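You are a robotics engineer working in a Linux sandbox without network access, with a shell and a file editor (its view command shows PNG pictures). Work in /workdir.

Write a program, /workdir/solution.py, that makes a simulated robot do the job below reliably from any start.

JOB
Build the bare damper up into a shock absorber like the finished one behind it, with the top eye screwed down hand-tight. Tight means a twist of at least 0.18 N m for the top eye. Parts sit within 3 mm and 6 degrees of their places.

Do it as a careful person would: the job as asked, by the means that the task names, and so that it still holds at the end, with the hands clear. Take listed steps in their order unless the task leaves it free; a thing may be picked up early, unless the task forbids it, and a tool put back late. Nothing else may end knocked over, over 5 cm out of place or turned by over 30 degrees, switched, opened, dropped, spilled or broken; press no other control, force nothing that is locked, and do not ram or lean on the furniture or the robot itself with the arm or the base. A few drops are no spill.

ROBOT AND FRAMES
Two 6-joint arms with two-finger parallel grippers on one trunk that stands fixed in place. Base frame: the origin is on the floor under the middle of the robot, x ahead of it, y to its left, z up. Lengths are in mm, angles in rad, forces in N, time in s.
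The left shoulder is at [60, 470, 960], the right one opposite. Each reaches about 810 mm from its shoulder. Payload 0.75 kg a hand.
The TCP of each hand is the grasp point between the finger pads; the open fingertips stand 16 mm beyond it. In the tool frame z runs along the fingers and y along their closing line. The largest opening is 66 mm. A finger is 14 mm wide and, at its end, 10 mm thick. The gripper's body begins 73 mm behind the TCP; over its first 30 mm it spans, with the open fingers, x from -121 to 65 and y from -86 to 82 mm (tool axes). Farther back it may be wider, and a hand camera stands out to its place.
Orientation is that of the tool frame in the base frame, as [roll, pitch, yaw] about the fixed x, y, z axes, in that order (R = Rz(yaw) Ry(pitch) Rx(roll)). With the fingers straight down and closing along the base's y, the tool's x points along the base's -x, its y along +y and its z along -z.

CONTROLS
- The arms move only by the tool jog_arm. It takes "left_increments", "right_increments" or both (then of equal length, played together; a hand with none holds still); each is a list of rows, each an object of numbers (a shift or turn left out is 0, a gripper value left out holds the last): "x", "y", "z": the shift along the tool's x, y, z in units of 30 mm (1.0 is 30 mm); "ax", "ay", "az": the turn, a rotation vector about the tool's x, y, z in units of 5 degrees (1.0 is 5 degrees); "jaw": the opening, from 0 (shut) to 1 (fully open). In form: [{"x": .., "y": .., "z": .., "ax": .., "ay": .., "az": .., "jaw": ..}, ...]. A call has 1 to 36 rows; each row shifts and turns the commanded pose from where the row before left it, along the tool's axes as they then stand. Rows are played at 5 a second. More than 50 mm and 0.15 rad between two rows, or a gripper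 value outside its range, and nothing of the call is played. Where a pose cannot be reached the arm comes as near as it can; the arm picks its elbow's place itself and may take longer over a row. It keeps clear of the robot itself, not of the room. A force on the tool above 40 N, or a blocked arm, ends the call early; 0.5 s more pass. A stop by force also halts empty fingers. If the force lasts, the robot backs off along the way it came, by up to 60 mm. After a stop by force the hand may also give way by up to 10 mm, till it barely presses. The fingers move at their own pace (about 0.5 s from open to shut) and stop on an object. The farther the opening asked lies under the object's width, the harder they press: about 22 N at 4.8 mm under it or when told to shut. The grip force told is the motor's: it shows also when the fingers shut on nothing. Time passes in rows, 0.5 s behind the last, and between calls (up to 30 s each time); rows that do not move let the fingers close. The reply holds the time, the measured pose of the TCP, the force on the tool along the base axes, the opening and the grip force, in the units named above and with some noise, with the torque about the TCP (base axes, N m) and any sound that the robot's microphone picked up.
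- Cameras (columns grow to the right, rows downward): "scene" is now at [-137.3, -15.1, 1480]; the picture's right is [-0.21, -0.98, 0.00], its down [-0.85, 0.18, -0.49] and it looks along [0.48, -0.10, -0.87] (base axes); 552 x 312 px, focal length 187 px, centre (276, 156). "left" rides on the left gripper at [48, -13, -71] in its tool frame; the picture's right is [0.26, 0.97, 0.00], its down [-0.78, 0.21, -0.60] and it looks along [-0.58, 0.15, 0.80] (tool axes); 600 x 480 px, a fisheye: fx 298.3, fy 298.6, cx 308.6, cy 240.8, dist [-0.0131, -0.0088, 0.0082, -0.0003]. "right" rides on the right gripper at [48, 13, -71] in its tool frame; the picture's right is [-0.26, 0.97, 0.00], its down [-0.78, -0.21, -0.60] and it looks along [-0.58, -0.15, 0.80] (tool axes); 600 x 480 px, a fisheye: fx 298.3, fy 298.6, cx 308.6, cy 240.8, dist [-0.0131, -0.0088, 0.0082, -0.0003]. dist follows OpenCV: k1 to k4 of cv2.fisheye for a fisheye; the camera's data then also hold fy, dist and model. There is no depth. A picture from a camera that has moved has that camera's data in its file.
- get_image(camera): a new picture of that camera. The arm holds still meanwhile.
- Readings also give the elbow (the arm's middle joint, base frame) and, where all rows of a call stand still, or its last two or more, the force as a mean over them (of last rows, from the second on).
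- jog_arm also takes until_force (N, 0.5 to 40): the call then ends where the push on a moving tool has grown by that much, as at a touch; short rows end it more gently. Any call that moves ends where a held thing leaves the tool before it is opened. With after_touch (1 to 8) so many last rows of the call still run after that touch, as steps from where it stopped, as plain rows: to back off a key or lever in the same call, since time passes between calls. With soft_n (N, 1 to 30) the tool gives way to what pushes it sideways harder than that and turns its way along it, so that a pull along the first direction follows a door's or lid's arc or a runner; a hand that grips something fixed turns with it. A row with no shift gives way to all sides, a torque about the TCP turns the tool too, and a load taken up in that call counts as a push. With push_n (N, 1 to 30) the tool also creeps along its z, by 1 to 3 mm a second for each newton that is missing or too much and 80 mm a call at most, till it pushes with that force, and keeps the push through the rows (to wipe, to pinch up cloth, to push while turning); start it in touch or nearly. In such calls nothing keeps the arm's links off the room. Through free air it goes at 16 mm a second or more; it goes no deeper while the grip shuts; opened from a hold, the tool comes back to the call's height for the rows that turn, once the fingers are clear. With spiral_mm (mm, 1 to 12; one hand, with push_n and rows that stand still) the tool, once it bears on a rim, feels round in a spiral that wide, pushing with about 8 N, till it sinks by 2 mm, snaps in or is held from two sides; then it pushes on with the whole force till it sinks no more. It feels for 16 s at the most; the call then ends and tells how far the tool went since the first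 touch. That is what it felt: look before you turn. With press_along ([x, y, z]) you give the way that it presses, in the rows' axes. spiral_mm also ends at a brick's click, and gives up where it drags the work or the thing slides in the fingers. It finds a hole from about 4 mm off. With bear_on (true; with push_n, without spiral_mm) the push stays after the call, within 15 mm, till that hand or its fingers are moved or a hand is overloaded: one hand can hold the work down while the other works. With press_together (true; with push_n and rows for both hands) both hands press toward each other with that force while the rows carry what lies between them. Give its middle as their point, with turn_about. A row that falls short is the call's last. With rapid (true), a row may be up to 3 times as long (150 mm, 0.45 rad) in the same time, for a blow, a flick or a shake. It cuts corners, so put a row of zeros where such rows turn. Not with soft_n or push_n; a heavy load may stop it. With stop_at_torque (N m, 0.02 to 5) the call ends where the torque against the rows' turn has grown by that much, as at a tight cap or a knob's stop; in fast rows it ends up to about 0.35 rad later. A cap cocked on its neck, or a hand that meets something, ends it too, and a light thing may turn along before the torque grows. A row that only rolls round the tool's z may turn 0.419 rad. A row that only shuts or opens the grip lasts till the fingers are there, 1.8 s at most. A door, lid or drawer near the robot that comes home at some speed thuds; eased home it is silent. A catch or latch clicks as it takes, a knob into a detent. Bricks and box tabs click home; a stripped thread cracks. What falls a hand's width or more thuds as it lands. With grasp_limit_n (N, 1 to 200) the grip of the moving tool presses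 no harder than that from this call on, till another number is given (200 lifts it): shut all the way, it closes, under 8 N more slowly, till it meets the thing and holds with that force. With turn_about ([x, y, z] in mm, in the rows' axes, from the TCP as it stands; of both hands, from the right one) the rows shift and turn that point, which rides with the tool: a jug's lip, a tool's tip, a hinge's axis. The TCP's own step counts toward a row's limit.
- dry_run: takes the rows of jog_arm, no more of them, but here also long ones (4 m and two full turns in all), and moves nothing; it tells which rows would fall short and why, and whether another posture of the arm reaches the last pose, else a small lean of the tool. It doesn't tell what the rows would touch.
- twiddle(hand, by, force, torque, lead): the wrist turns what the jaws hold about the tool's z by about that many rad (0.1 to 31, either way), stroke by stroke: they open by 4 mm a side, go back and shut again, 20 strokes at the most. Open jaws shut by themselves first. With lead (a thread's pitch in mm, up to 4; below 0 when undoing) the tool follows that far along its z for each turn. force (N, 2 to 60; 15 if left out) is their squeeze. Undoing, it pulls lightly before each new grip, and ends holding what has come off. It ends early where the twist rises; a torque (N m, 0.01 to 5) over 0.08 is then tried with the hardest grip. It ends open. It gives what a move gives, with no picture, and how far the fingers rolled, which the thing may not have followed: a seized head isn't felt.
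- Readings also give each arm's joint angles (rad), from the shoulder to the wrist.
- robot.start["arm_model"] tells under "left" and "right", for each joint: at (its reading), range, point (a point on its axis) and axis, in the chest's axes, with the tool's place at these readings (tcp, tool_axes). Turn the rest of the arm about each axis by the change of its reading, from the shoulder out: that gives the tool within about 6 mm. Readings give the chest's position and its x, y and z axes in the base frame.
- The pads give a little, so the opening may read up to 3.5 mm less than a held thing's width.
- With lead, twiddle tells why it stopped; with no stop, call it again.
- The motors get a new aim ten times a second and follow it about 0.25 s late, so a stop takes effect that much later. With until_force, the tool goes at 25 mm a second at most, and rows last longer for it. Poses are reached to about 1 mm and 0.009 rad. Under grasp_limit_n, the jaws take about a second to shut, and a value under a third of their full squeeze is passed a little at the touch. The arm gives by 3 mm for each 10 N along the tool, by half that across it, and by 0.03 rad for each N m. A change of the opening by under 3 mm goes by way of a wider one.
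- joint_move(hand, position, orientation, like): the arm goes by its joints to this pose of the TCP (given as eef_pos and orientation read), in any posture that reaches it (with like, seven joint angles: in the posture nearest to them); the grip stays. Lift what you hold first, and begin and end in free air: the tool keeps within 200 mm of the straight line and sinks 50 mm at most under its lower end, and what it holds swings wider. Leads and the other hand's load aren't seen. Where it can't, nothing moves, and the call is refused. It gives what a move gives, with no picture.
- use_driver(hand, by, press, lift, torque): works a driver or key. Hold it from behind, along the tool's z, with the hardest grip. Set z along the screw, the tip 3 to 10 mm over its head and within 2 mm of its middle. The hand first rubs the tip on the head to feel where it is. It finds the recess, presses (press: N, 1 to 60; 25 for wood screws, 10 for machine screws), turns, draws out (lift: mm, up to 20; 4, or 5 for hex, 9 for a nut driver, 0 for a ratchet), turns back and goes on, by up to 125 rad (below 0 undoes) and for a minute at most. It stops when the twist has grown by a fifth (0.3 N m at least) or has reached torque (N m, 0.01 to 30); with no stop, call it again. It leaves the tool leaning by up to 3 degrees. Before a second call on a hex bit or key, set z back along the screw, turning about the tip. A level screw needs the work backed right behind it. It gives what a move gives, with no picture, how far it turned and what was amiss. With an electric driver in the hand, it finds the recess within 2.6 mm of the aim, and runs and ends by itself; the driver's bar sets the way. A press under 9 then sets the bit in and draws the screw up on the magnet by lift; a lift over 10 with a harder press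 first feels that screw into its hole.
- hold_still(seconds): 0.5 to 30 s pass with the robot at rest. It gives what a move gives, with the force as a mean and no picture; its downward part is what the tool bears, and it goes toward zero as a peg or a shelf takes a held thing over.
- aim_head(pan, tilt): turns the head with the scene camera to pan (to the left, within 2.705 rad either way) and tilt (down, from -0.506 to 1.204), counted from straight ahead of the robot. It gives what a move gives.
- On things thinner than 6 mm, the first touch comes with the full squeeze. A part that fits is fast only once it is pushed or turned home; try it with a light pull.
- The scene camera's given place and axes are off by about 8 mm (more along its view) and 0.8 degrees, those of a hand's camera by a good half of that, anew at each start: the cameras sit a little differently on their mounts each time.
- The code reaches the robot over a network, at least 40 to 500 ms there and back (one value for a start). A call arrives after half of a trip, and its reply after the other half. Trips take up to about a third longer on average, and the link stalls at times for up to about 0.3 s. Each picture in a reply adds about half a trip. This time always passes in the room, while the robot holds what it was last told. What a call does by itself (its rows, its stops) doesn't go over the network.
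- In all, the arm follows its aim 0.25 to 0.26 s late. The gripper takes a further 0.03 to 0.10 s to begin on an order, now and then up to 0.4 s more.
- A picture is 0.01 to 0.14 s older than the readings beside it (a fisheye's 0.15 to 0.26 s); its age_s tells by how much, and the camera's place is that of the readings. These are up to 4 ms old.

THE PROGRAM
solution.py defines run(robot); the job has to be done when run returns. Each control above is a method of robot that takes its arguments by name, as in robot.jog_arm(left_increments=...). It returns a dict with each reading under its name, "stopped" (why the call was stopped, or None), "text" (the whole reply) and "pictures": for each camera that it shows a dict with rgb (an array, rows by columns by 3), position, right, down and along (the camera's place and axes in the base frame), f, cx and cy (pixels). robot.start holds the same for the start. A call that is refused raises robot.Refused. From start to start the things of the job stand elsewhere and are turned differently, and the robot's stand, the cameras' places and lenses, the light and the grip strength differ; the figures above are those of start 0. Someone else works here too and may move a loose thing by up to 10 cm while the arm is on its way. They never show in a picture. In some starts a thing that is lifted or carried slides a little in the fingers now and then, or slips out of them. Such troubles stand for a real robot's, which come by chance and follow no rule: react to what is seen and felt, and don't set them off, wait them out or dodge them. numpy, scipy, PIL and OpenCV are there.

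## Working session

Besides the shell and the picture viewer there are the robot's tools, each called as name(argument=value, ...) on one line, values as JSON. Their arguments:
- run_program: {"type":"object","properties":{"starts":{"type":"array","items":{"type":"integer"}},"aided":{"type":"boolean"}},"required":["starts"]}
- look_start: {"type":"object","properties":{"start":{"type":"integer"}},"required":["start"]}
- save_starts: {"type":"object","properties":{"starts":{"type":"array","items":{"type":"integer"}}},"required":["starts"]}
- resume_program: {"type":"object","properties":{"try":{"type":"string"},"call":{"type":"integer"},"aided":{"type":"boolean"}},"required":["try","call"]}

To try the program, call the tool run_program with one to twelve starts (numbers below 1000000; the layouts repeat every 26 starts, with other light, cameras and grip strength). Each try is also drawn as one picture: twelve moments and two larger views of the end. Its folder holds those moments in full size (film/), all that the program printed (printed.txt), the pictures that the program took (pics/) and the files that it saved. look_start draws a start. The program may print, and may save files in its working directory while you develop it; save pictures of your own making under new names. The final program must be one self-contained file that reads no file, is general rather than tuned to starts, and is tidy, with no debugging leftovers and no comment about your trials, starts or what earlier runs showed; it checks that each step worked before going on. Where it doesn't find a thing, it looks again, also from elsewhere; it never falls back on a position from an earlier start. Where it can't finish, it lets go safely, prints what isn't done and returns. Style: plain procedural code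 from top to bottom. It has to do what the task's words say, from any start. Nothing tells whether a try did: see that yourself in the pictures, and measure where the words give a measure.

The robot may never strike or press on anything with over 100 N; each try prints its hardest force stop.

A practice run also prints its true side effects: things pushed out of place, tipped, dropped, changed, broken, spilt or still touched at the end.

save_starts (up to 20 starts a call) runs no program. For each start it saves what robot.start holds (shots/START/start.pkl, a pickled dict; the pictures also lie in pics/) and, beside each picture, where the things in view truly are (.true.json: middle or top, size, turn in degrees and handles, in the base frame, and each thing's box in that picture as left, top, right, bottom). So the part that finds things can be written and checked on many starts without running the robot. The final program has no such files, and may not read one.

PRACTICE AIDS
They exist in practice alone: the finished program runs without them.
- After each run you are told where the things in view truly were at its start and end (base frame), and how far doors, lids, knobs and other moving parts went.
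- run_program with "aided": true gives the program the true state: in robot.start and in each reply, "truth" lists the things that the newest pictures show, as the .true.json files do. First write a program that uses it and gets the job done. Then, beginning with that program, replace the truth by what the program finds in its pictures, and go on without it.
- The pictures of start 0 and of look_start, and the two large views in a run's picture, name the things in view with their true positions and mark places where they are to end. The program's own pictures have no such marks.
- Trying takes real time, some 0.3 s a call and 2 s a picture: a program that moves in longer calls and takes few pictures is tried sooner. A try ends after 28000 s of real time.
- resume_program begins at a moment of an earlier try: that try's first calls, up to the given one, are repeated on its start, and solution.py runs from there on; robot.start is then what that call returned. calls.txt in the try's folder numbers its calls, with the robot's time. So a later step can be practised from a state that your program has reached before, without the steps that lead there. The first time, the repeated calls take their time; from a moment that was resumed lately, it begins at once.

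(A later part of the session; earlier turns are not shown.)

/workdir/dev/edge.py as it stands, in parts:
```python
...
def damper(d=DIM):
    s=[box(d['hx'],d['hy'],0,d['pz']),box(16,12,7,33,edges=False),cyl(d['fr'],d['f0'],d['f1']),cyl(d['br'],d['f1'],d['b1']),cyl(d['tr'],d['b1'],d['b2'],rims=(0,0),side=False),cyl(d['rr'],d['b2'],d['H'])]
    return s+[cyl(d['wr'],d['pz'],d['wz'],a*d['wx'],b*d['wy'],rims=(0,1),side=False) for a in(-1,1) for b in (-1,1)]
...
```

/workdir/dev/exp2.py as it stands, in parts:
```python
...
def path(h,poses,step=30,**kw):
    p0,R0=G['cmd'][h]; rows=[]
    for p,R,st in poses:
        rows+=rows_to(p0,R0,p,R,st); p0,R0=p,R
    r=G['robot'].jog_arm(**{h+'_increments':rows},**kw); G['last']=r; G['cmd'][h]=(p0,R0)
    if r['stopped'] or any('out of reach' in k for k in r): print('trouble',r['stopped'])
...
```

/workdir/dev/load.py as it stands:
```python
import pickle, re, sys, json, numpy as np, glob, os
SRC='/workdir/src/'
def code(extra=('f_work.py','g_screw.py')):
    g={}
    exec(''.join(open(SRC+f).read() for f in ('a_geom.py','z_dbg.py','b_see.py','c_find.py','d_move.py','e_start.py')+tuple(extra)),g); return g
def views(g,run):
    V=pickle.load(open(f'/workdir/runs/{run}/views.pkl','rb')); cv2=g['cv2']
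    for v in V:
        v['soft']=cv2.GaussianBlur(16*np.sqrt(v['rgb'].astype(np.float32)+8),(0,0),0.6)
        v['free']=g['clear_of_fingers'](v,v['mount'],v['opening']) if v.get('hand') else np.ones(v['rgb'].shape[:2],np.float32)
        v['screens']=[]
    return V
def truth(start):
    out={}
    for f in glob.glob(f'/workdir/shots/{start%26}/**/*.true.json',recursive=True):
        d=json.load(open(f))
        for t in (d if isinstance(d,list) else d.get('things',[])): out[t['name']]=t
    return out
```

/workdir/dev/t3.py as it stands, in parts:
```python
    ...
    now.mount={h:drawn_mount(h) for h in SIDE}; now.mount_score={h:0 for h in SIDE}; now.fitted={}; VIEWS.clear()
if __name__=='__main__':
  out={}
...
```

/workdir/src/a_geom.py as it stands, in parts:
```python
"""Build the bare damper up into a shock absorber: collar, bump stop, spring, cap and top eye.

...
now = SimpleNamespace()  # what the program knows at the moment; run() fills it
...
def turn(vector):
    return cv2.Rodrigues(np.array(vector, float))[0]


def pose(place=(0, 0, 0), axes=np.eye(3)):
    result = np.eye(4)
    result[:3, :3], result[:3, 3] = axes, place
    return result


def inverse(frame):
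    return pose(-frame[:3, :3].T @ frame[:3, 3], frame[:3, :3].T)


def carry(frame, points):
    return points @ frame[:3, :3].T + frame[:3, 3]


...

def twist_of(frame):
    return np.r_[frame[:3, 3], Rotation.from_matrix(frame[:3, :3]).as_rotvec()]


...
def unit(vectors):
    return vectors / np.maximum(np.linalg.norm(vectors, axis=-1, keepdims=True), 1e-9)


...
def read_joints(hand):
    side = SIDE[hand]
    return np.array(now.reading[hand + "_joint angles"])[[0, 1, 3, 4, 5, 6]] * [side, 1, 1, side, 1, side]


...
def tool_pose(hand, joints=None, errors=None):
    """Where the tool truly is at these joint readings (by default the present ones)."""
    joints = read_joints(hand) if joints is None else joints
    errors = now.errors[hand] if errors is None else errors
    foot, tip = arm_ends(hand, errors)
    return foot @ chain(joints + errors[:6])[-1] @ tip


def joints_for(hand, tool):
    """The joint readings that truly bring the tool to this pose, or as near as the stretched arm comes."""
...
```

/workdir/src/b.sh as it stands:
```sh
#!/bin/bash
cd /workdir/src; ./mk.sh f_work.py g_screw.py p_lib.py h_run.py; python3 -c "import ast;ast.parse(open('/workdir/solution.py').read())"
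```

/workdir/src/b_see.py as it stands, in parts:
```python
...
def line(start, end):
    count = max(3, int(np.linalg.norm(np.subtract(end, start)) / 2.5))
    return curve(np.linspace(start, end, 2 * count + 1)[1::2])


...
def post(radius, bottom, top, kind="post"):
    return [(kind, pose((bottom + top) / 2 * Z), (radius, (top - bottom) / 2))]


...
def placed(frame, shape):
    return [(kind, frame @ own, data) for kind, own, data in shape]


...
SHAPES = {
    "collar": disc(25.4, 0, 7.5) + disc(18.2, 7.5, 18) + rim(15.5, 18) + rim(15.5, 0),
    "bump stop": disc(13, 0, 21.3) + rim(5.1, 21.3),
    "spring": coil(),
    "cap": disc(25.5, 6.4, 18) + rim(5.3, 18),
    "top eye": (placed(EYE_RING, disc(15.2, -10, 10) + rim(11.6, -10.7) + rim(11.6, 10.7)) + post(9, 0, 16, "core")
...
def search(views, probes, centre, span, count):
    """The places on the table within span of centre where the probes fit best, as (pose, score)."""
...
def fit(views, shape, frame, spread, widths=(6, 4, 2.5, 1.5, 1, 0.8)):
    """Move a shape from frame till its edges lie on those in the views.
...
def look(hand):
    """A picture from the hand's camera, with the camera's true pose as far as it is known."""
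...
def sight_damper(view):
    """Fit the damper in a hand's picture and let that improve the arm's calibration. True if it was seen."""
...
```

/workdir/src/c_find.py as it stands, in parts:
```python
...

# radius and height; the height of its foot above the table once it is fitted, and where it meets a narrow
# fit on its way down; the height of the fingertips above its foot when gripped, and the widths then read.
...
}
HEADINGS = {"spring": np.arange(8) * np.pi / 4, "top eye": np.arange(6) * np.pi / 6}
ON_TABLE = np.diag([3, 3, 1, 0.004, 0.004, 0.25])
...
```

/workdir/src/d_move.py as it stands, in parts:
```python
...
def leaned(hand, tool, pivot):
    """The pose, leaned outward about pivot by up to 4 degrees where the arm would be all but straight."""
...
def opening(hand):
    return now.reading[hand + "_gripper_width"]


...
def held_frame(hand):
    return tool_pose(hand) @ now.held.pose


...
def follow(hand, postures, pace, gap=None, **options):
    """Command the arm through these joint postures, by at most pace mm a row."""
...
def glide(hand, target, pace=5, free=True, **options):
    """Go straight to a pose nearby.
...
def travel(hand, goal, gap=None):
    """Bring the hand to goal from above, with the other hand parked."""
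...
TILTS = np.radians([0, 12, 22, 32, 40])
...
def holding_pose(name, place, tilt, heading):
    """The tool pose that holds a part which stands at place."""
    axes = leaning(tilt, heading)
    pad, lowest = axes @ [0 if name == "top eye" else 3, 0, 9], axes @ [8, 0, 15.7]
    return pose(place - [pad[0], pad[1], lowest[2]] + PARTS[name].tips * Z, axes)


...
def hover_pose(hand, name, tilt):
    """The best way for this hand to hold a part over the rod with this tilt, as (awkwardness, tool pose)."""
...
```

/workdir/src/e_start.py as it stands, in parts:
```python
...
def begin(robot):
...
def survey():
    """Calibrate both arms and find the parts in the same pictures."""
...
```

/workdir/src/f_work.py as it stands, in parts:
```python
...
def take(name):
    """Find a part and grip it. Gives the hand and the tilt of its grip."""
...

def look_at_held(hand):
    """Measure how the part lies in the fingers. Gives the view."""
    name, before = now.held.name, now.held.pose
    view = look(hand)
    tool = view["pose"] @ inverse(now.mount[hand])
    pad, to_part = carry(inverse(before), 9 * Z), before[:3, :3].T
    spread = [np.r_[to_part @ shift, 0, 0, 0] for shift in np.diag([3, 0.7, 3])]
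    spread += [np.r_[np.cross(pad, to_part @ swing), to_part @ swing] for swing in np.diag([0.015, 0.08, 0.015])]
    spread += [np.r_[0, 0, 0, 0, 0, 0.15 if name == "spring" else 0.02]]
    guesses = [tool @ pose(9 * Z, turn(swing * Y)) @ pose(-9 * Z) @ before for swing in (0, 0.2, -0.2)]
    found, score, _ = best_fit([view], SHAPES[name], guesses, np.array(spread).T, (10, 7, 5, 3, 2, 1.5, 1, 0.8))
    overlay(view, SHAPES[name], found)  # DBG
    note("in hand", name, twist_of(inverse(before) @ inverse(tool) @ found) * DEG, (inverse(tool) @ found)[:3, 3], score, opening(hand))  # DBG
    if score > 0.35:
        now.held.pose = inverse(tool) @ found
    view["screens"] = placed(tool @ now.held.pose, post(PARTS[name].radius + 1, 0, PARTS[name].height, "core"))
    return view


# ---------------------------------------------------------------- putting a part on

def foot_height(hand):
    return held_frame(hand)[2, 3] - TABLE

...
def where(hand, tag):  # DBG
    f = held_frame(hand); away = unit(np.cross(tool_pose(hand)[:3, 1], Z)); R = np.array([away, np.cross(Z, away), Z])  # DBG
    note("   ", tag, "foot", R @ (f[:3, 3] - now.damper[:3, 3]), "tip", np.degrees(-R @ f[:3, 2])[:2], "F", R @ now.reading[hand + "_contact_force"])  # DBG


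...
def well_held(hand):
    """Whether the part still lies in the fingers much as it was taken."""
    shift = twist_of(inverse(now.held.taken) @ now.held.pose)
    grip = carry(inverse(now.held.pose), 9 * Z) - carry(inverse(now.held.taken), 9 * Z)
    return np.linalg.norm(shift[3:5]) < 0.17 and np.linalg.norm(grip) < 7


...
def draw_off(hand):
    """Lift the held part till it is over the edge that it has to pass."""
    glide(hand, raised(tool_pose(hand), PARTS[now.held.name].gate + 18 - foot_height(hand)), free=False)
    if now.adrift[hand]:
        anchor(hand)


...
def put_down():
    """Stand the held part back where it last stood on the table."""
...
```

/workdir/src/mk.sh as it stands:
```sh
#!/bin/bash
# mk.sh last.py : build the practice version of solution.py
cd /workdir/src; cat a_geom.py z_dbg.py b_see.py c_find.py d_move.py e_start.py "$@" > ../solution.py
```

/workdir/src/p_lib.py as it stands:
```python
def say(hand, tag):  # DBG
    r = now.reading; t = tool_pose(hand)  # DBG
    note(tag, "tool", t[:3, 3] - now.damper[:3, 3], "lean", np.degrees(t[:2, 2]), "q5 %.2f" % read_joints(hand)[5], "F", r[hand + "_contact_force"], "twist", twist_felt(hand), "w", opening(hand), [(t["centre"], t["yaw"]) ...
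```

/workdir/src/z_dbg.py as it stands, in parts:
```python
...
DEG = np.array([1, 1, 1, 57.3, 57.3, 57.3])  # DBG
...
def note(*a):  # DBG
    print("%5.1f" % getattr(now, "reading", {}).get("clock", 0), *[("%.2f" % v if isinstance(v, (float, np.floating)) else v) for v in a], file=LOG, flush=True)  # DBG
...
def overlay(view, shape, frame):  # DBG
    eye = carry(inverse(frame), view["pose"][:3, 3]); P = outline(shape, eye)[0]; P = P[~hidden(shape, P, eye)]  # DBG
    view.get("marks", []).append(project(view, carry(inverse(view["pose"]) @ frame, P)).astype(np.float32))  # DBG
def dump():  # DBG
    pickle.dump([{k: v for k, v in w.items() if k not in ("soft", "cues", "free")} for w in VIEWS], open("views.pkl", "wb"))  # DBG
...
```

```bash
cd /workdir/dev; cat > t14.py <<'E'
from load import *
g=code(); now=g['now']; g['note']=lambda *a:None; globals().update({k:g[k] for k in ('inverse','carry','pose','unit','Z','X','Y','turn','twist_of')})
DAM={'023_start7':(330,-100),'023_start0':(374.8,92),'023_start13':(410.3,56.5),'023_start16':(330,-200),'023_start22':(330,-150),'023_start25':(380,-100),'022_start1':(380,-50),'021_start4':(380,-100)}
MID={'collar':9,'bump stop':11,'spring':57,'cap':9,'top eye':24}
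def truths(run):
    f=f'/workdir/runs/{run}/log.txt'; f=f if os.path.exists(f) else f'/workdir/runs/{run}/printed.txt'
    out={}; last=None
    for l in open(f):
        if ' truth [' in l: last=eval(l[l.index('['):])
        m=re.search(r'picture (\d+)',l)
        if m: out[int(m[1])]=last; last=None
    return out
def cases(names):
  for run,d in DAM.items():
    V=views(g,run); T=truths(run)
    for v in V:
        st=v['state']; h=st.get('held')
        if not h or not T.get(v['n']) or h.name not in names: continue
        yield run,d,v,st,h,T[v['n']][0]
if __name__=='__main__':
  for run,d,v,st,h,t in cases(sys.argv[1:]):
        vars(now).update(st); now.mount={v['hand']:v['mount']}; now.held=pickle.loads(pickle.dumps(h)); now.reading={v['hand']+'_gripper_width':0}
        g['look']=lambda hand:v; v['screens']=[]
        g['look_at_held'](v['hand'])
        tool=v['pose']@inverse(v['mount']); f=tool@now.held.pose
        away=unit(np.cross(tool[:3,1],Z)); R=np.array([away,np.cross(Z,away),Z])
        est=carry(f,MID[h.name]*Z)-now.damper[:3,3]; tru=np.array(t[1])-[*d,730]
        print(run,v['n'],h.name,'tilt %2.0f w %2.0f'%(np.degrees(np.arccos(-tool[2,2])),v['opening']),'true',R@tru,'err',(R@(est-tru)).round(1),'tip',np.degrees(-R@f[:3,2])[:2].round(1),t[3])
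E
python3 t14.py "top eye"
```

```text
023_start7 31 top eye tilt 22 w 21 true [  3.22   2.37 237.  ] err [-1.3  0.5  2.3] tip [ 0.4 -0.4] 0
023_start7 32 top eye tilt 24 w 21 true [  6.04   1.89 215.  ] err [-1.6  0.1  2.1] tip [-0.9 -0.3] 1
023_start7 33 top eye tilt 24 w 21 true [  5.23   1.28 237.  ] err [-0.3  0.2  1.7] tip [ 0.1 -0.2] 0
023_start7 34 top eye tilt 26 w 21 true [  5.81   0.44 215.  ] err [-0.6  1.1  2.8] tip [-2.1 -0.3] 2
023_start7 35 top eye tilt 26 w 21 true [  5.82   0.43 236.  ] err [0.  0.1 1.6] tip [-0.8 -0.3] 1
023_start7 36 top eye tilt 27 w 21 true [  0.   0. 208.] err [-1.5  0.9  2.8] tip [-0.5  0.8] 0
023_start7 37 top eye tilt 28 w 21 true [  0.   0. 208.] err [-1.2  0.2  2.1] tip [-1.3  1. ] 0
023_start0 38 top eye tilt  1 w 21 true [  0.67   2.32 241.  ] err [ 1.8 -0.3  2.8] tip [12.5  0.2] 1
023_start0 41 top eye tilt  1 w 21 true [  0.13   0.15 237.  ] err [0.4 0.1 2.7] tip [ 0.1 -0.1] 1
023_start0 42 top eye tilt  1 w 21 true [  0.13   0.15 208.  ] err [ 0.6 -0.5  3.3] tip [11.6  0.6] 0
023_start0 43 top eye tilt  0 w 21 true [ -1.28   0.03 224.  ] err [1.9 0.1 2.8] tip [11.5  0.9] 0
023_start0 46 top eye tilt  1 w 21 true [  1.54   0.28 239.  ] err [ 1.3 -0.5  2.4] tip [12.8  0.1] 1
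023_start0 49 top eye tilt  1 w 21 true [  1.97   3.84 239.  ] err [ 2.2 -0.5  2.4] tip [12.  -0.1] 1
023_start0 52 top eye tilt  1 w 21 true [ -0.08   2.97 240.  ] err [ 2.2 -0.3  2.5] tip [12.4 -0.1] 1
023_start0 55 top eye tilt  1 w 20 true [  1.1   5.9 238. ] err [ 2.2 -0.7  2.9] tip [13.   0.4] 1
023_start13 34 top eye tilt 21 w 21 true [  2.76  -1.39 220.  ] err [-0.3  0.2  2.9] tip [-2.2 -0.6] 2
023_start13 35 top eye tilt 23 w 21 true [  0.25   0.53 208.  ] err [0.8 0.1 3.2] tip [19.8 -2.5] 0
023_start13 36 top eye tilt 22 w 21 true [ -0.58  -0.03 225.  ] err [3.7 0.1 4.8] tip [28.4 -2.8] 0
023_start16 31 top eye tilt 33 w 30 true [  4.19  -1.55 243.  ] err [0.7 0.1 2. ] tip [ 0.6 -0.6] 2
023_start16 32 top eye tilt 34 w 30 true [  7.13   1.07 215.  ] err [-1.4  0.1  2.3] tip [-5.8  0.2] 5
023_start16 33 top eye tilt 34 w 30 true [ 10.63   0.25 236.  ] err [0.2 0.3 2.4] tip [-5.6  0.1] 5
023_start16 34 top eye tilt 42 w 30 true [  6.38   0.55 215.  ] err [-1.2 -0.1  2.1] tip [-4.1 -0.6] 4
023_start16 35 top eye tilt 48 w 30 true [  5.69   1.26 214.  ] err [-1.4  0.1  2.3] tip [-7.6 -2.5] 8
023_start16 36 top eye tilt 48 w 30 true [  7.79   0.56 237.  ] err [0.3 0.2 1.9] tip [-5.6 -2.5] 6
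023_start16 39 top eye tilt 33 w 30 true [  5.6   -1.63 246.  ] err [0.  0.  2.5] tip [ 0.3 -0.6] 1
023_start16 40 top eye tilt 34 w 30 true [  5.78   2.56 215.  ] err [-0.8 -0.   2. ] tip [-4.4 -0.3] 4
023_start16 41 top eye tilt 34 w 30 true [  9.27   1.75 237.  ] err [0.  0.9 2.1] tip [-4.3 -0.5] 4
023_start16 42 top eye tilt 40 w 30 true [  5.7    1.21 215.  ] err [-0.7  0.   2.1] tip [-0.2 -0.3] 1
023_start16 43 top eye tilt 40 w 30 true [  7.8    0.48 237.  ] err [-0.1  0.7  2.3] tip [ 0.1 -0.4] 1
023_start16 44 top eye tilt 42 w 30 true [  5.66  -0.12 215.  ] err [-0.8  0.8  2.1] tip [-0.3 -0.1] 1
023_start16 45 top eye tilt 42 w 30 true [  5.66  -0.09 236.  ] err [0.6 0.3 2.3] tip [-0.1 -0.3] 1
023_start16 48 top eye tilt 33 w 30 true [  4.92  -0.88 250.  ] err [ 0.1 -0.2  2.7] tip [ 0.1 -0.6] 1
023_start16 49 top eye tilt 35 w 30 true [  5.69   1.27 215.  ] err [-1.1 -0.   2.5] tip [-0.4 -0.6] 1
023_start16 50 top eye tilt 34 w 30 true [  4.97   0.58 235.  ] err [0.4 0.4 1.9] tip [-0.5 -0.9] 1
023_start16 51 top eye tilt 36 w 30 true [  0.   0. 208.] err [-0.5 -0.3  2. ] tip [-1.  -0.6] 0
023_start16 52 top eye tilt 37 w 30 true [  0.   0. 208.] err [-0.7 -0.1  1.9] tip [-1.  -0.1] 0
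023_start22 34 top eye tilt 41 w 30 true [  0.92  -2.67 240.  ] err [-0.6 -0.2  2.1] tip [-0.3 -1.7] 2
023_start22 35 top eye tilt 43 w 30 true [  5.38   1.76 214.  ] err [-2.2  0.6  3. ] tip [-5.9 -2.5] 6
023_start22 36 top eye tilt 49 w 30 true [  0.   0. 208.] err [-2.1  0.8  1.4] tip [-0.8 -0.3] 0
023_start25 33 top eye tilt 23 w 30 true [ -0.64   0.77 239.  ] err [-0.6 -0.2  1.7] tip [-0.1 -0.1] 1
023_start25 34 top eye tilt 24 w 30 true [  5.76   0.91 215.  ] err [-1.2  0.7  2. ] tip [-2.9 -0.2] 2
023_start25 35 top eye tilt 25 w 30 true [  4.86  -1.16 234.  ] err [-0.9  0.7  2.7] tip [-2.5 -0.8] 2
023_start25 36 top eye tilt 29 w 30 true [  7.81   0.08 215.  ] err [-1.7  0.3  2.6] tip [ 0.5 -0.2] 1
023_start25 37 top eye tilt 29 w 30 true [  7.16   0.82 233.  ] err [-1.2  0.4  2.2] tip [0.7 0.1] 1
023_start25 38 top eye tilt 30 w 30 true [  5.64  -0.48 215.  ] err [-1.3  0.5  2.2] tip [ 0.1 -0.3] 1
023_start25 39 top eye tilt 30 w 30 true [  5.76   0.9  234.  ] err [-1.5 -0.   2.1] tip [-0.   0.1] 1
023_start25 40 top eye tilt 32 w 30 true [  4.22  -0.4  215.  ] err [-1.9  0.1  1.7] tip [-0.1 -0.3] 1
023_start25 41 top eye tilt 34 w 30 true [  5.63  -0.53 215.  ] err [-2.   0.8  2.4] tip [-3.  -0.4] 2
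023_start25 42 top eye tilt 34 w 30 true [  5.77   0.85 233.  ] err [-1.6  0.4  2.1] tip [-2.3 -0.4] 2
023_start25 45 top eye tilt 22 w 30 true [ -0.51   2.18 238.  ] err [-1.1 -0.   2.4] tip [-1.2 -0.7] 1
023_start25 46 top eye tilt 25 w 30 true [  4.99   0.25 214.  ] err [-1.3  0.7  2.1] tip [-6.8 -0.6] 6
023_start25 47 top eye tilt 32 w 30 true [  0.   0. 208.] err [-1.3  0.1  1.8] tip [-0.8 -0.4] 0
022_start1 31 top eye tilt 23 w 30 true [ -0.81   4.4  242.  ] err [-1.4 -0.6  1.6] tip [-0.2  0.9] 1
022_start1 32 top eye tilt 23 w 30 true [  0.   0. 208.] err [-0.6 -0.6  1.5] tip [-1.3 -0.4] 0
021_start4 34 top eye tilt  1 w 30 true [ -0.73  -0.68 230.  ] err [1.1 0.6 0.2] tip [-2.6 -0.4] 1
021_start4 35 top eye tilt  2 w 30 true [ -1.48  -1.34 210.  ] err [0.6 0.4 0.7] tip [0.7 0.1] 3
```

```bash
cd /workdir/src
python3 - <<'E'
s=open('c_find.py').read()
a=s.index("# radius and height"); b=s.index("HEADINGS =")
s=s[:a]+'''# For each part in the order of fitting: its radius and height; the height of its foot over the table once it is
# fitted (seat) and where it meets a narrow fit on its way down (gate); and for its grip the height of the
# fingertips over its foot, the point of the tool that lies on its axis, and the widths that may then be read.
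PARTS = {
    "collar": SimpleNamespace(radius=25.5, height=18, seat=44, gate=116, tips=-1, pad=(3, 0, 9), widths=(31, 53)),
    "bump stop": SimpleNamespace(radius=13, height=22, seat=116, gate=192, tips=5, pad=(3, 0, 9), widths=(20, 28)),
    "spring": SimpleNamespace(radius=24.5, height=115, seat=52, gate=137, tips=80, pad=(3, 0, 9), widths=(42, 51)),
    "cap": SimpleNamespace(radius=25.5, height=18, seat=161, gate=192, tips=5, pad=(3, 0, 9), widths=(46, 53)),
    "top eye": SimpleNamespace(radius=18, height=48, seat=185, gate=194, tips=18, pad=(1, 0, 3), widths=(16, 33)),
}
'''+s[b:]
open('c_find.py','w').write(s)
s=open('d_move.py').read()
s=s.replace('axes @ [0 if name == "top eye" else 3, 0, 9]','axes @ PARTS[name].pad')
open('d_move.py','w').write(s)
s=open('f_work.py').read()
a=s.index("def look_at_held"); b=s.index("# ---------------------------------------------------------------- putting")
s=s[:a]+'''def look_at_held(hand):
    """Measure how the part lies in the fingers; it swings most easily about their closing line. Gives the view."""
    name, before = now.held.name, now.held.pose
    view = look(hand)
    tool, pad = view["pose"] @ inverse(now.mount[hand]), pose(PARTS[name].pad)
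    pivot, to_part = (inverse(before) @ pad)[:3, 3], before[:3, :3].T
    spread = [np.r_[to_part @ shift, 0, 0, 0] for shift in np.diag([3, 0.7, 3])]
    spread += [np.r_[np.cross(pivot, to_part @ swing), to_part @ swing] for swing in np.diag([0.015, 0.06, 0.015])]
    spread += [np.r_[0, 0, 0, 0, 0, 0.15 if name == "spring" else 0.02]]
    best_merit = 0.3
    for swing in (0, 0.2, -0.2):
        guess = tool @ pad @ pose(axes=turn(swing * Y)) @ inverse(pad) @ before
        found, score, _ = fit([view], SHAPES[name], guess, np.array(spread).T, (10, 7, 5, 3, 2, 1.5, 1, 0.8))
        merit = score - 0.5 * np.linalg.norm(twist_of(inverse(tool @ before) @ found)[3:5])
        if merit > best_merit:
            best_merit, now.held.pose = merit, inverse(tool) @ found
    overlay(view, SHAPES[name], tool @ now.held.pose)  # DBG
    note("in hand", name, twist_of(inverse(before) @ now.held.pose) * DEG, now.held.pose[:3, 3], best_merit, opening(hand))  # DBG
    view["screens"] = placed(tool @ now.held.pose, post(PARTS[name].radius + 1, 0, PARTS[name].height, "core"))
    return view


'''+s[b:]
s=s.replace('''    grip = carry(inverse(now.held.pose), 9 * Z) - carry(inverse(now.held.taken), 9 * Z)
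''','''    pad = np.array(PARTS[now.held.name].pad)
    grip = carry(inverse(now.held.pose), pad) - carry(inverse(now.held.taken), pad)
''')
open('f_work.py','w').write(s)
E
cat > p_eye3.py <<'E'
def over_rod2(hand, height, ahead=0.0, tip=0.0):
    axes, across = held_frame(hand)[:3, :3], tool_pose(hand)[:3, 1]
    away = unit(np.cross(across, Z))
    foot = now.damper[:3, 3] + height * Z + ahead * away
    tipped = turn(tip * np.cross(away, Z)) @ turn(np.cross(axes[:, 2], Z)) @ axes
    return leaned(hand, pose(foot, tipped) @ inverse(now.held.pose), foot)

def aim2(hand, height, ahead, tip):
    for tolerance in (1.0, 1.4, 2):
        glide(hand, over_rod2(hand, height + 10, ahead, tip))
        target = over_rod2(hand, height, ahead, tip)
        glide(hand, target)
        miss = (held_frame(hand) - target @ now.held.pose)[:2, 3]
        if abs(miss @ target[:2, 1]) < tolerance and np.linalg.norm(miss) < tolerance + 0.8:
            return

def wig(hand, height, sizes, ahead=0.0, flat=1.0):
    start, end = now.command[hand], joints_for(hand, over_rod2(hand, height, ahead))
    end += now.command[hand] - read_joints(hand)
    shares = np.linspace(0, 1, 35)[1:]
    phases = np.arange(len(shares)) * np.pi / 3
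    sizes = np.interp(shares, [0, .12, .88, 1], [0, *sizes, 0])
    postures = start + shares[:, None] * (end - start)
    postures[:, 3:5] += sizes[:, None] * np.column_stack([np.cos(phases), flat * np.sin(phases)])
    follow(hand, list(postures), 25)

def attempt(hand, method):
    g = 193
    if method == "A":
        aim2(hand, g + 3, 0, 0); where(hand, "aim"); wig(hand, g - 9, (.016, .016))
    elif method == "B":
        aim2(hand, g + 3, 0, 0); where(hand, "aim"); wig(hand, g - 3, (.003, .008)); where(hand, "mid"); wig(hand, g - 4, (.01, .022))
    elif method == "C":
        aim2(hand, g + 3, -1.5, 0); where(hand, "aim"); wig(hand, g - 3, (.01, .01), -1.5, 0.4); where(hand, "mid"); wig(hand, g - 5, (.014, .014), 1.5, 0.4)
    elif method == "D":
        aim2(hand, g + 6, -2, .15); where(hand, "aim")
        glide(hand, over_rod2(hand, g - 3, -2, .15), 2, free=False); where(hand, "land")
        glide(hand, over_rod2(hand, g - 4, 2, .15), .7, free=False); where(hand, "slide")
        glide(hand, over_rod2(hand, g - 8), 1, free=False)
    where(hand, "end")
    look_at_held(hand); where(hand, "seen")
    t = [t for t in now.reading.get("truth", []) if t["name"] == "top eye"]
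    return t[0]["centre"][2] if t else 0

def run(robot):
    global TILTS
    begin(robot); TILTS = np.radians([22, 32, 40]); name = "top eye"
    try:
        survey()
        for k in range(16):
            try:
                if not now.held:
                    hand, tilt = take(name)
                    travel(hand, hover_pose(hand, name, tilt)[1])
                    sight_damper(look_at_held(hand))
                method = "ABCD"[(k + k // 4) % 4]; before = now.held.pose
                z = attempt(hand, method)
                note("TRIAL", method, "tilt", np.degrees(tilt), "w", opening(hand), "z", z, "IN" if z < 943 else "miss", "pivot", np.degrees(np.arccos(min(1, before[:3, 2] @ now.held.pose[:3, 2]))))
                draw_off(hand); sight_damper(look_at_held(hand))
                if not well_held(hand): put_down()
            except Lost as e:
                note(e)
    except Unfinished as e:
        print(e)
    finally:
        dump()
E
./mk.sh f_work.py g_screw.py p_lib.py p_eye3.py; cd ../dev; python3 t14.py "top eye" | grep "start0\|start13\|start7"
```

```text
023_start7 31 top eye tilt 22 w 21 true [  3.22   2.37 237.  ] err [-1.4  0.5  2.4] tip [ 0.4 -0.4] 0
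023_start7 32 top eye tilt 24 w 21 true [  6.04   1.89 215.  ] err [-1.6  0.1  2.1] tip [-0.5 -0.3] 1
023_start7 33 top eye tilt 24 w 21 true [  5.23   1.28 237.  ] err [-0.1  0.1  1.5] tip [-1.2 -0.1] 0
023_start7 34 top eye tilt 26 w 21 true [  5.81   0.44 215.  ] err [-0.5  1.1  2.8] tip [-2.8 -0.2] 2
023_start7 35 top eye tilt 26 w 21 true [  5.82   0.43 236.  ] err [0.1 0.1 1.5] tip [-1.7 -0.2] 1
023_start7 36 top eye tilt 27 w 21 true [  0.   0. 208.] err [-1.1  1.   2.1] tip [0.  0.4] 0
023_start7 37 top eye tilt 28 w 21 true [  0.   0. 208.] err [-1.3  0.2  2.2] tip [-1.2  0.9] 0
023_start0 38 top eye tilt  1 w 21 true [  0.67   2.32 241.  ] err [-0.  -0.3  2.6] tip [0.7 0.3] 1
023_start0 41 top eye tilt  1 w 21 true [  0.13   0.15 237.  ] err [0.4 0.1 2.8] tip [ 0.1 -0.1] 1
023_start0 42 top eye tilt  1 w 21 true [  0.13   0.15 208.  ] err [-1.3 -0.5  3.3] tip [-0.7  0.3] 0
023_start0 43 top eye tilt  0 w 21 true [ -1.28   0.03 224.  ] err [1.9 0.1 2.8] tip [11.2  0.8] 0
023_start0 46 top eye tilt  1 w 21 true [  1.54   0.28 239.  ] err [-0.5 -0.5  2.1] tip [0.1 0.1] 1
023_start0 49 top eye tilt  1 w 21 true [  1.97   3.84 239.  ] err [ 0.4 -0.5  2.2] tip [-0.2 -0.1] 1
023_start0 52 top eye tilt  1 w 21 true [ -0.08   2.97 240.  ] err [ 0.3 -0.3  2.6] tip [ 0.2 -0.1] 1
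023_start0 55 top eye tilt  1 w 20 true [  1.1   5.9 238. ] err [ 0.3 -0.7  2.7] tip [0.3 0.3] 1
023_start13 34 top eye tilt 21 w 21 true [  2.76  -1.39 220.  ] err [-0.3  0.3  2.9] tip [-2.2 -0.3] 2
023_start13 35 top eye tilt 23 w 21 true [  0.25   0.53 208.  ] err [-1.9  0.9  2.7] tip [0.3 0.3] 0
023_start13 36 top eye tilt 22 w 21 true [ -0.58  -0.03 225.  ] err [ 2.5 -0.   4.2] tip [20.1 -3.2] 0
```

run_program(starts=[7,16,22,25,1,4,9,18], aided=true)

```text
start 7: the program ran to its end; ended at 512 s after 162 calls; force stops 0; side effects: sh eye is still touched; picture: runs/024_start7/film.png
truly, at the start (base frame, mm): spring collar middle [415.0, -23.0, 739.0], turned -84.0 degrees; yellow bump stop middle [509.0, -17.0, 741.0], turned 31.0 degrees; red shock spring middle [331.0, -225.0, 787.0], turned -141.0 degrees; black spring cap middle [328.0, -334.0, 739.0], turned 22.0 degrees; top eye middle [414.0, 50.0, 754.0], turned -130.0 degrees; silver gear shaft middle [370.0, -465.0, 777.0], turned 90.0 degrees
truly, at the end (base frame, mm): spring collar middle [415.0, -23.0, 739.0], turned -84.0 degrees; yellow bump stop middle [509.0, -17.0, 741.0], turned 31.0 degrees; red shock spring middle [331.0, -225.0, 787.0], turned -141.0 degrees; black spring cap middle [328.0, -334.0, 739.0], turned 22.0 degrees; top eye middle [330.0, -98.0, 967.0], turned -126.0 degrees; silver gear shaft middle [370.0, -465.0, 777.0], turned 90.0 degrees; small red-sealed bearing middle [285.0, -465.0, 742.0], turned 90.0 degrees

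start 16: the program ran to its end; ended at 555 s after 176 calls; force stops 0; side effects: sh eye is still touched; picture: runs/024_start16/film.png
truly, at the start (base frame, mm): spring collar middle [408.0, -259.0, 739.0], turned -21.0 degrees; yellow bump stop middle [442.0, -92.0, 741.0], turned 54.0 degrees; red shock spring middle [406.0, -31.0, 787.0], turned -85.0 degrees; black spring cap middle [512.0, -190.0, 739.0], turned -133.0 degrees; top eye middle [600.0, -97.0, 754.0], turned 124.0 degrees
truly, at the end (base frame, mm): spring collar middle [408.0, -259.0, 739.0], turned -21.0 degrees; yellow bump stop middle [442.0, -92.0, 741.0], turned 54.0 degrees; red shock spring middle [406.0, -31.0, 787.0], turned -85.0 degrees; black spring cap middle [512.0, -190.0, 739.0], turned -133.0 degrees; top eye middle [330.0, -202.0, 969.0], turned 153.0 degrees; silver gear shaft middle [370.0, -565.0, 777.0], turned 90.0 degrees; small red-sealed bearing middle [285.0, -565.0, 742.0], turned 90.0 degrees

start 22: the program ran to its end; ended at 588 s after 206 calls; force stops 0; side effects: sh eye is still touched; picture: runs/024_start22/film.png
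truly, at the start (base frame, mm): spring collar middle [279.0, -17.0, 739.0], turned 75.0 degrees; yellow bump stop middle [469.0, -65.0, 741.0], turned 135.0 degrees; red shock spring middle [402.0, -7.0, 787.0], turned -93.0 degrees; black spring cap middle [316.0, -319.0, 739.0], turned -176.0 degrees; top eye middle [498.0, 34.0, 754.0], turned 100.0 degrees; silver gear shaft middle [370.0, -515.0, 777.0], turned 90.0 degrees; small red-sealed bearing middle [285.0, -515.0, 742.0], turned 90.0 degrees; brown gear shaft middle [370.0, -579.0, 777.0], turned 90.0 degrees
truly, at the end (base frame, mm): spring collar middle [279.0, -17.0, 739.0], turned 75.0 degrees; yellow bump stop middle [469.0, -65.0, 741.0], turned 135.0 degrees; red shock spring middle [402.0, -7.0, 787.0], turned -93.0 degrees; black spring cap middle [316.0, -319.0, 739.0], turned -176.0 degrees; top eye middle [330.0, -154.0, 958.0], turned 114.0 degrees; silver gear shaft middle [370.0, -515.0, 777.0], turned 90.0 degrees; brown gear shaft middle [370.0, -579.0, 777.0], turned 90.0 degrees; small red-sealed bearing middle [285.0, -515.0, 742.0], turned 90.0 degrees; shaft block middle [325.0, -547.0, 742.0], turned -90.0 degrees; large red-sealed bearing middle [285.0, -579.0, 744.0], turned 90.0 degrees; medium brown gear middle [495.0, -535.0, 740.0], turned -120.0 degrees; small silver gear middle [495.0, -620.0, 740.0], turned 70.0 degrees

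start 25: the program ran to its end; ended at 549 s after 172 calls; force stops 0; side effects: sh eye is still touched; picture: runs/024_start25/film.png
truly, at the start (base frame, mm): spring collar middle [349.0, -223.0, 739.0], turned 43.0 degrees; yellow bump stop middle [471.0, -155.0, 741.0], turned 156.0 degrees; red shock spring middle [563.0, -11.0, 787.0], turned -92.0 degrees; black spring cap middle [481.0, -259.0, 739.0], turned 104.0 degrees; top eye middle [391.0, 45.0, 754.0], turned -22.0 degrees; silver gear shaft middle [420.0, -465.0, 777.0], turned 90.0 degrees; brown gear shaft middle [420.0, -529.0, 777.0], turned 90.0 degrees; small red-sealed bearing middle [335.0, -465.0, 742.0], turned 90.0 degrees; shaft block middle [375.0, -497.0, 742.0], turned -90.0 degrees; large red-sealed bearing middle [335.0, -529.0, 744.0], turned 90.0 degrees; medium brown gear middle [545.0, -485.0, 740.0], turned -120.0 degrees
truly, at the end (base frame, mm): spring collar middle [349.0, -223.0, 739.0], turned 43.0 degrees; yellow bump stop middle [471.0, -155.0, 741.0], turned 156.0 degrees; red shock spring middle [563.0, -11.0, 787.0], turned -92.0 degrees; black spring cap middle [481.0, -259.0, 739.0], turned 104.0 degrees; top eye middle [378.0, -100.0, 960.0], turned -42.0 degrees; silver gear shaft middle [420.0, -465.0, 777.0], turned 90.0 degrees; small red-sealed bearing middle [335.0, -465.0, 742.0], turned 90.0 degrees

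start 1: the program ran to its end; ended at 582 s after 188 calls; force stops 0; side effects: sh eye is still touched; picture: runs/024_start1/film.png
truly, at the start (base frame, mm): spring collar middle [306.0, 112.0, 739.0], turned 62.0 degrees; yellow bump stop middle [525.0, -44.0, 741.0], turned 157.0 degrees; red shock spring middle [531.0, 98.0, 787.0], turned 46.0 degrees; black spring cap middle [402.0, -145.0, 739.0], turned -100.0 degrees; top eye middle [309.0, -126.0, 754.0], turned -118.0 degrees
truly, at the end (base frame, mm): spring collar middle [306.0, 112.0, 739.0], turned 62.0 degrees; yellow bump stop middle [525.0, -44.0, 741.0], turned 157.0 degrees; red shock spring middle [531.0, 98.0, 787.0], turned 46.0 degrees; black spring cap middle [402.0, -145.0, 739.0], turned -100.0 degrees; top eye middle [379.0, -47.0, 964.0], turned -42.0 degrees; silver gear shaft middle [420.0, -415.0, 777.0], turned 90.0 degrees; small red-sealed bearing middle [335.0, -415.0, 742.0], turned 90.0 degrees

start 4: the program ran to its end; ended at 523 s after 166 calls; force stops 0; side effects: sh eye is still touched; picture: runs/024_start4/film.png
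truly, at the start (base frame, mm): spring collar middle [329.0, -221.0, 739.0], turned 90.0 degrees; yellow bump stop middle [443.0, -299.0, 741.0], turned -118.0 degrees; red shock spring middle [401.0, -220.0, 787.0], turned -159.0 degrees; black spring cap middle [491.0, -160.0, 739.0], turned 4.0 degrees; top eye middle [299.0, 32.0, 754.0], turned 118.0 degrees; silver gear shaft middle [420.0, -465.0, 777.0], turned 90.0 degrees; small red-sealed bearing middle [335.0, -465.0, 742.0], turned 90.0 degrees; brown gear shaft middle [420.0, -529.0, 777.0], turned 90.0 degrees; shaft block middle [375.0, -497.0, 742.0], turned -90.0 degrees; large red-sealed bearing middle [335.0, -529.0, 744.0], turned 90.0 degrees
truly, at the end (base frame, mm): spring collar middle [329.0, -221.0, 739.0], turned 90.0 degrees; yellow bump stop middle [443.0, -299.0, 741.0], turned -118.0 degrees; red shock spring middle [401.0, -220.0, 787.0], turned -159.0 degrees; black spring cap middle [491.0, -160.0, 739.0], turned 4.0 degrees; top eye middle [380.0, -97.0, 966.0], turned 148.0 degrees; silver gear shaft middle [420.0, -465.0, 777.0], turned 90.0 degrees; small red-sealed bearing middle [335.0, -465.0, 742.0], turned 90.0 degrees

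start 9: the program ran to its end; ended at 466 s after 136 calls; force stops 0; side effects: none; picture: runs/024_start9/film.png
truly, at the start (base frame, mm): spring collar middle [379.0, -39.0, 739.0], turned 10.0 degrees; yellow bump stop middle [315.0, -272.0, 741.0], turned -69.0 degrees; red shock spring middle [462.0, -178.0, 787.0], turned 8.0 degrees; black spring cap middle [402.0, -275.0, 739.0], turned -138.0 degrees; top eye middle [573.0, -146.0, 754.0], turned -19.0 degrees; silver gear shaft middle [420.0, -515.0, 777.0], turned 90.0 degrees; small red-sealed bearing middle [335.0, -515.0, 742.0], turned 90.0 degrees; brown gear shaft middle [420.0, -579.0, 777.0], turned 90.0 degrees; shaft block middle [375.0, -547.0, 742.0], turned -90.0 degrees; large red-sealed bearing middle [335.0, -579.0, 744.0], turned 90.0 degrees
truly, at the end (base frame, mm): spring collar middle [379.0, -39.0, 739.0], turned 10.0 degrees; yellow bump stop middle [315.0, -272.0, 741.0], turned -69.0 degrees; red shock spring middle [462.0, -178.0, 787.0], turned 8.0 degrees; black spring cap middle [402.0, -275.0, 739.0], turned -138.0 degrees; top eye middle [380.0, -150.0, 938.0], turned 49.0 degrees; small red-sealed bearing middle [335.0, -515.0, 742.0], turned 90.0 degrees; silver gear shaft middle [420.0, -515.0, 777.0], turned 90.0 degrees; shaft block middle [375.0, -547.0, 742.0], turned -90.0 degrees; large red-sealed bearing middle [335.0, -579.0, 744.0], turned 90.0 degrees; brown gear shaft middle [420.0, -579.0, 777.0], turned 90.0 degrees
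the fingers do not get hold of the top eye

start 18: the program ran to its end; ended at 568 s after 168 calls; force stops 0; side effects: none; picture: runs/024_start18/film.png
truly, at the start (base frame, mm): spring collar middle [352.0, -26.0, 739.0], turned 88.0 degrees; yellow bump stop middle [287.0, -193.0, 741.0], turned -117.0 degrees; red shock spring middle [456.0, 60.0, 787.0], turned -169.0 degrees; black spring cap middle [252.0, -89.0, 739.0], turned 30.0 degrees; top eye middle [329.0, 236.0, 754.0], turned -137.0 degrees; silver gear shaft middle [370.0, -315.0, 777.0], turned 90.0 degrees; small red-sealed bearing middle [285.0, -315.0, 742.0], turned 90.0 degrees; brown gear shaft middle [370.0, -379.0, 777.0], turned 90.0 degrees; shaft block middle [325.0, -347.0, 742.0], turned -90.0 degrees; large red-sealed bearing middle [285.0, -379.0, 744.0], turned 90.0 degrees
truly, at the end (base frame, mm): spring collar middle [352.0, -26.0, 739.0], turned 88.0 degrees; yellow bump stop middle [287.0, -193.0, 741.0], turned -117.0 degrees; red shock spring middle [456.0, 60.0, 787.0], turned -169.0 degrees; black spring cap middle [252.0, -89.0, 739.0], turned 30.0 degrees; top eye middle [332.0, 234.0, 754.0], turned 95.0 degrees; brown gear shaft middle [370.0, -379.0, 777.0], turned 90.0 degrees; silver gear shaft middle [370.0, -315.0, 777.0], turned 90.0 degrees; large red-sealed bearing middle [285.0, -379.0, 744.0], turned 90.0 degrees; shaft block middle [325.0, -347.0, 742.0], turned -90.0 degrees; small red-sealed bearing middle [285.0, -315.0, 742.0], turned 90.0 degrees; small silver gear middle [495.0, -420.0, 740.0], turned 70.0 degrees; large brown gear middle [495.0, -510.0, 740.0], turned -52.0 degrees; medium brown gear middle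 [495.0, -335.0, 740.0], turned -120.0 degrees; long gear tray middle [495.0, -555.0, 735.0], turned -90.0 degrees; large silver gear middle [495.0, -595.0, 740.0], turned -137.0 degrees
```

```bash
cd /workdir; for r in runs/024_*; do echo $r $(grep TRIAL $r/log.txt | awk '{printf "%s%d/%d:%s(%d) ", $3,$5,$7,$10,$12}'); done; cat runs/024_*/log.txt | grep TRIAL | awk '{n[$3" "($7<25?"flat":"round")]++; k[$3" "($7<25?"flat":"round")]+=($10=="IN")} END{for(m in n) print m, k[m]"/"n[m]}' | sort
```

```text
runs/024_start1 A22/29:IN(1) B22/29:IN(2) C22/29:IN(0) D22/29:IN(0) B22/29:IN(1) C22/29:IN(0) D22/29:IN(1) A22/29:miss(0) C22/29:miss(0) D22/29:miss(0) A22/29:IN(1) B22/29:miss(0) D22/29:miss(0) A22/29:miss(0) B22/29:miss(0) C22/29:miss(0)
runs/024_start16 A32/29:IN(0) B32/29:IN(0) C32/29:IN(0) D32/29:IN(0) B32/29:miss(2) C32/29:IN(0) D32/29:IN(0) A32/29:miss(2) C32/29:IN(0) D32/29:IN(0) A32/29:IN(0) B32/29:IN(0) D32/29:miss(0) A32/29:miss(2) B32/29:IN(0) C32/29:IN(0)
runs/024_start18 A22/20:IN(1) B22/20:miss(0) C22/20:IN(0) D22/20:IN(0) B22/20:IN(0) C22/20:IN(0) D22/20:miss(0) A22/20:miss(1) C22/20:IN(0) D22/20:IN(0) A22/20:miss(1) B22/21:IN(0) D22/21:IN(0) A22/21:miss(1) B22/21:IN(0) C22/21:IN(0)
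runs/024_start22 A40/20:IN(1) B40/20:miss(0) C40/20:IN(2) D40/20:miss(1) B40/20:miss(1) C40/20:IN(1) D40/20:IN(1) A40/20:miss(0) C40/20:miss(0) D40/20:miss(0) A40/20:IN(2) B40/20:miss(0) D40/20:IN(1) A40/20:miss(0) B40/20:miss(1) C40/20:miss(0)
runs/024_start25 A22/30:miss(3) B22/30:IN(0) C22/30:IN(0) D22/30:IN(0) B22/30:IN(0) C22/30:IN(0) D22/30:IN(0) A22/30:IN(0) C22/30:miss(0) D22/30:IN(1) A22/30:IN(1) B22/30:IN(0) D22/30:IN(1) A22/29:miss(1) B22/29:IN(1) C22/29:IN(0)
runs/024_start4 A22/29:IN(1) B22/29:miss(0) C22/29:IN(0) D22/29:IN(0) B22/29:IN(1) C22/29:IN(0) D22/29:IN(0) A22/29:IN(0) C22/29:IN(0) D22/29:IN(0) A22/29:miss(1) B22/29:miss(1) D22/29:miss(0) A22/29:miss(0) B22/29:miss(0) C22/29:miss(0)
runs/024_start7 A22/20:miss(0) B22/20:miss(0) C22/20:IN(1) D22/20:IN(0) B22/20:IN(1) C22/20:IN(1) D22/20:IN(1) A22/20:miss(0) C22/20:IN(0) D22/21:IN(1) A22/20:miss(0) B22/20:IN(0) D22/20:IN(1) A22/20:IN(1) B22/20:IN(0) C22/20:IN(0)
runs/024_start9 A22/20:IN(0) B22/20:IN(0) C22/20:IN(0) D22/20:IN(0) B22/20:IN(0) C22/20:IN(0) D22/20:IN(0) A22/20:IN(0) C22/20:IN(0)
A flat 6/14
A round 8/16
B flat 8/14
B round 10/16
C flat 13/15
C round 12/16
D flat 11/14
D round 12/16
```

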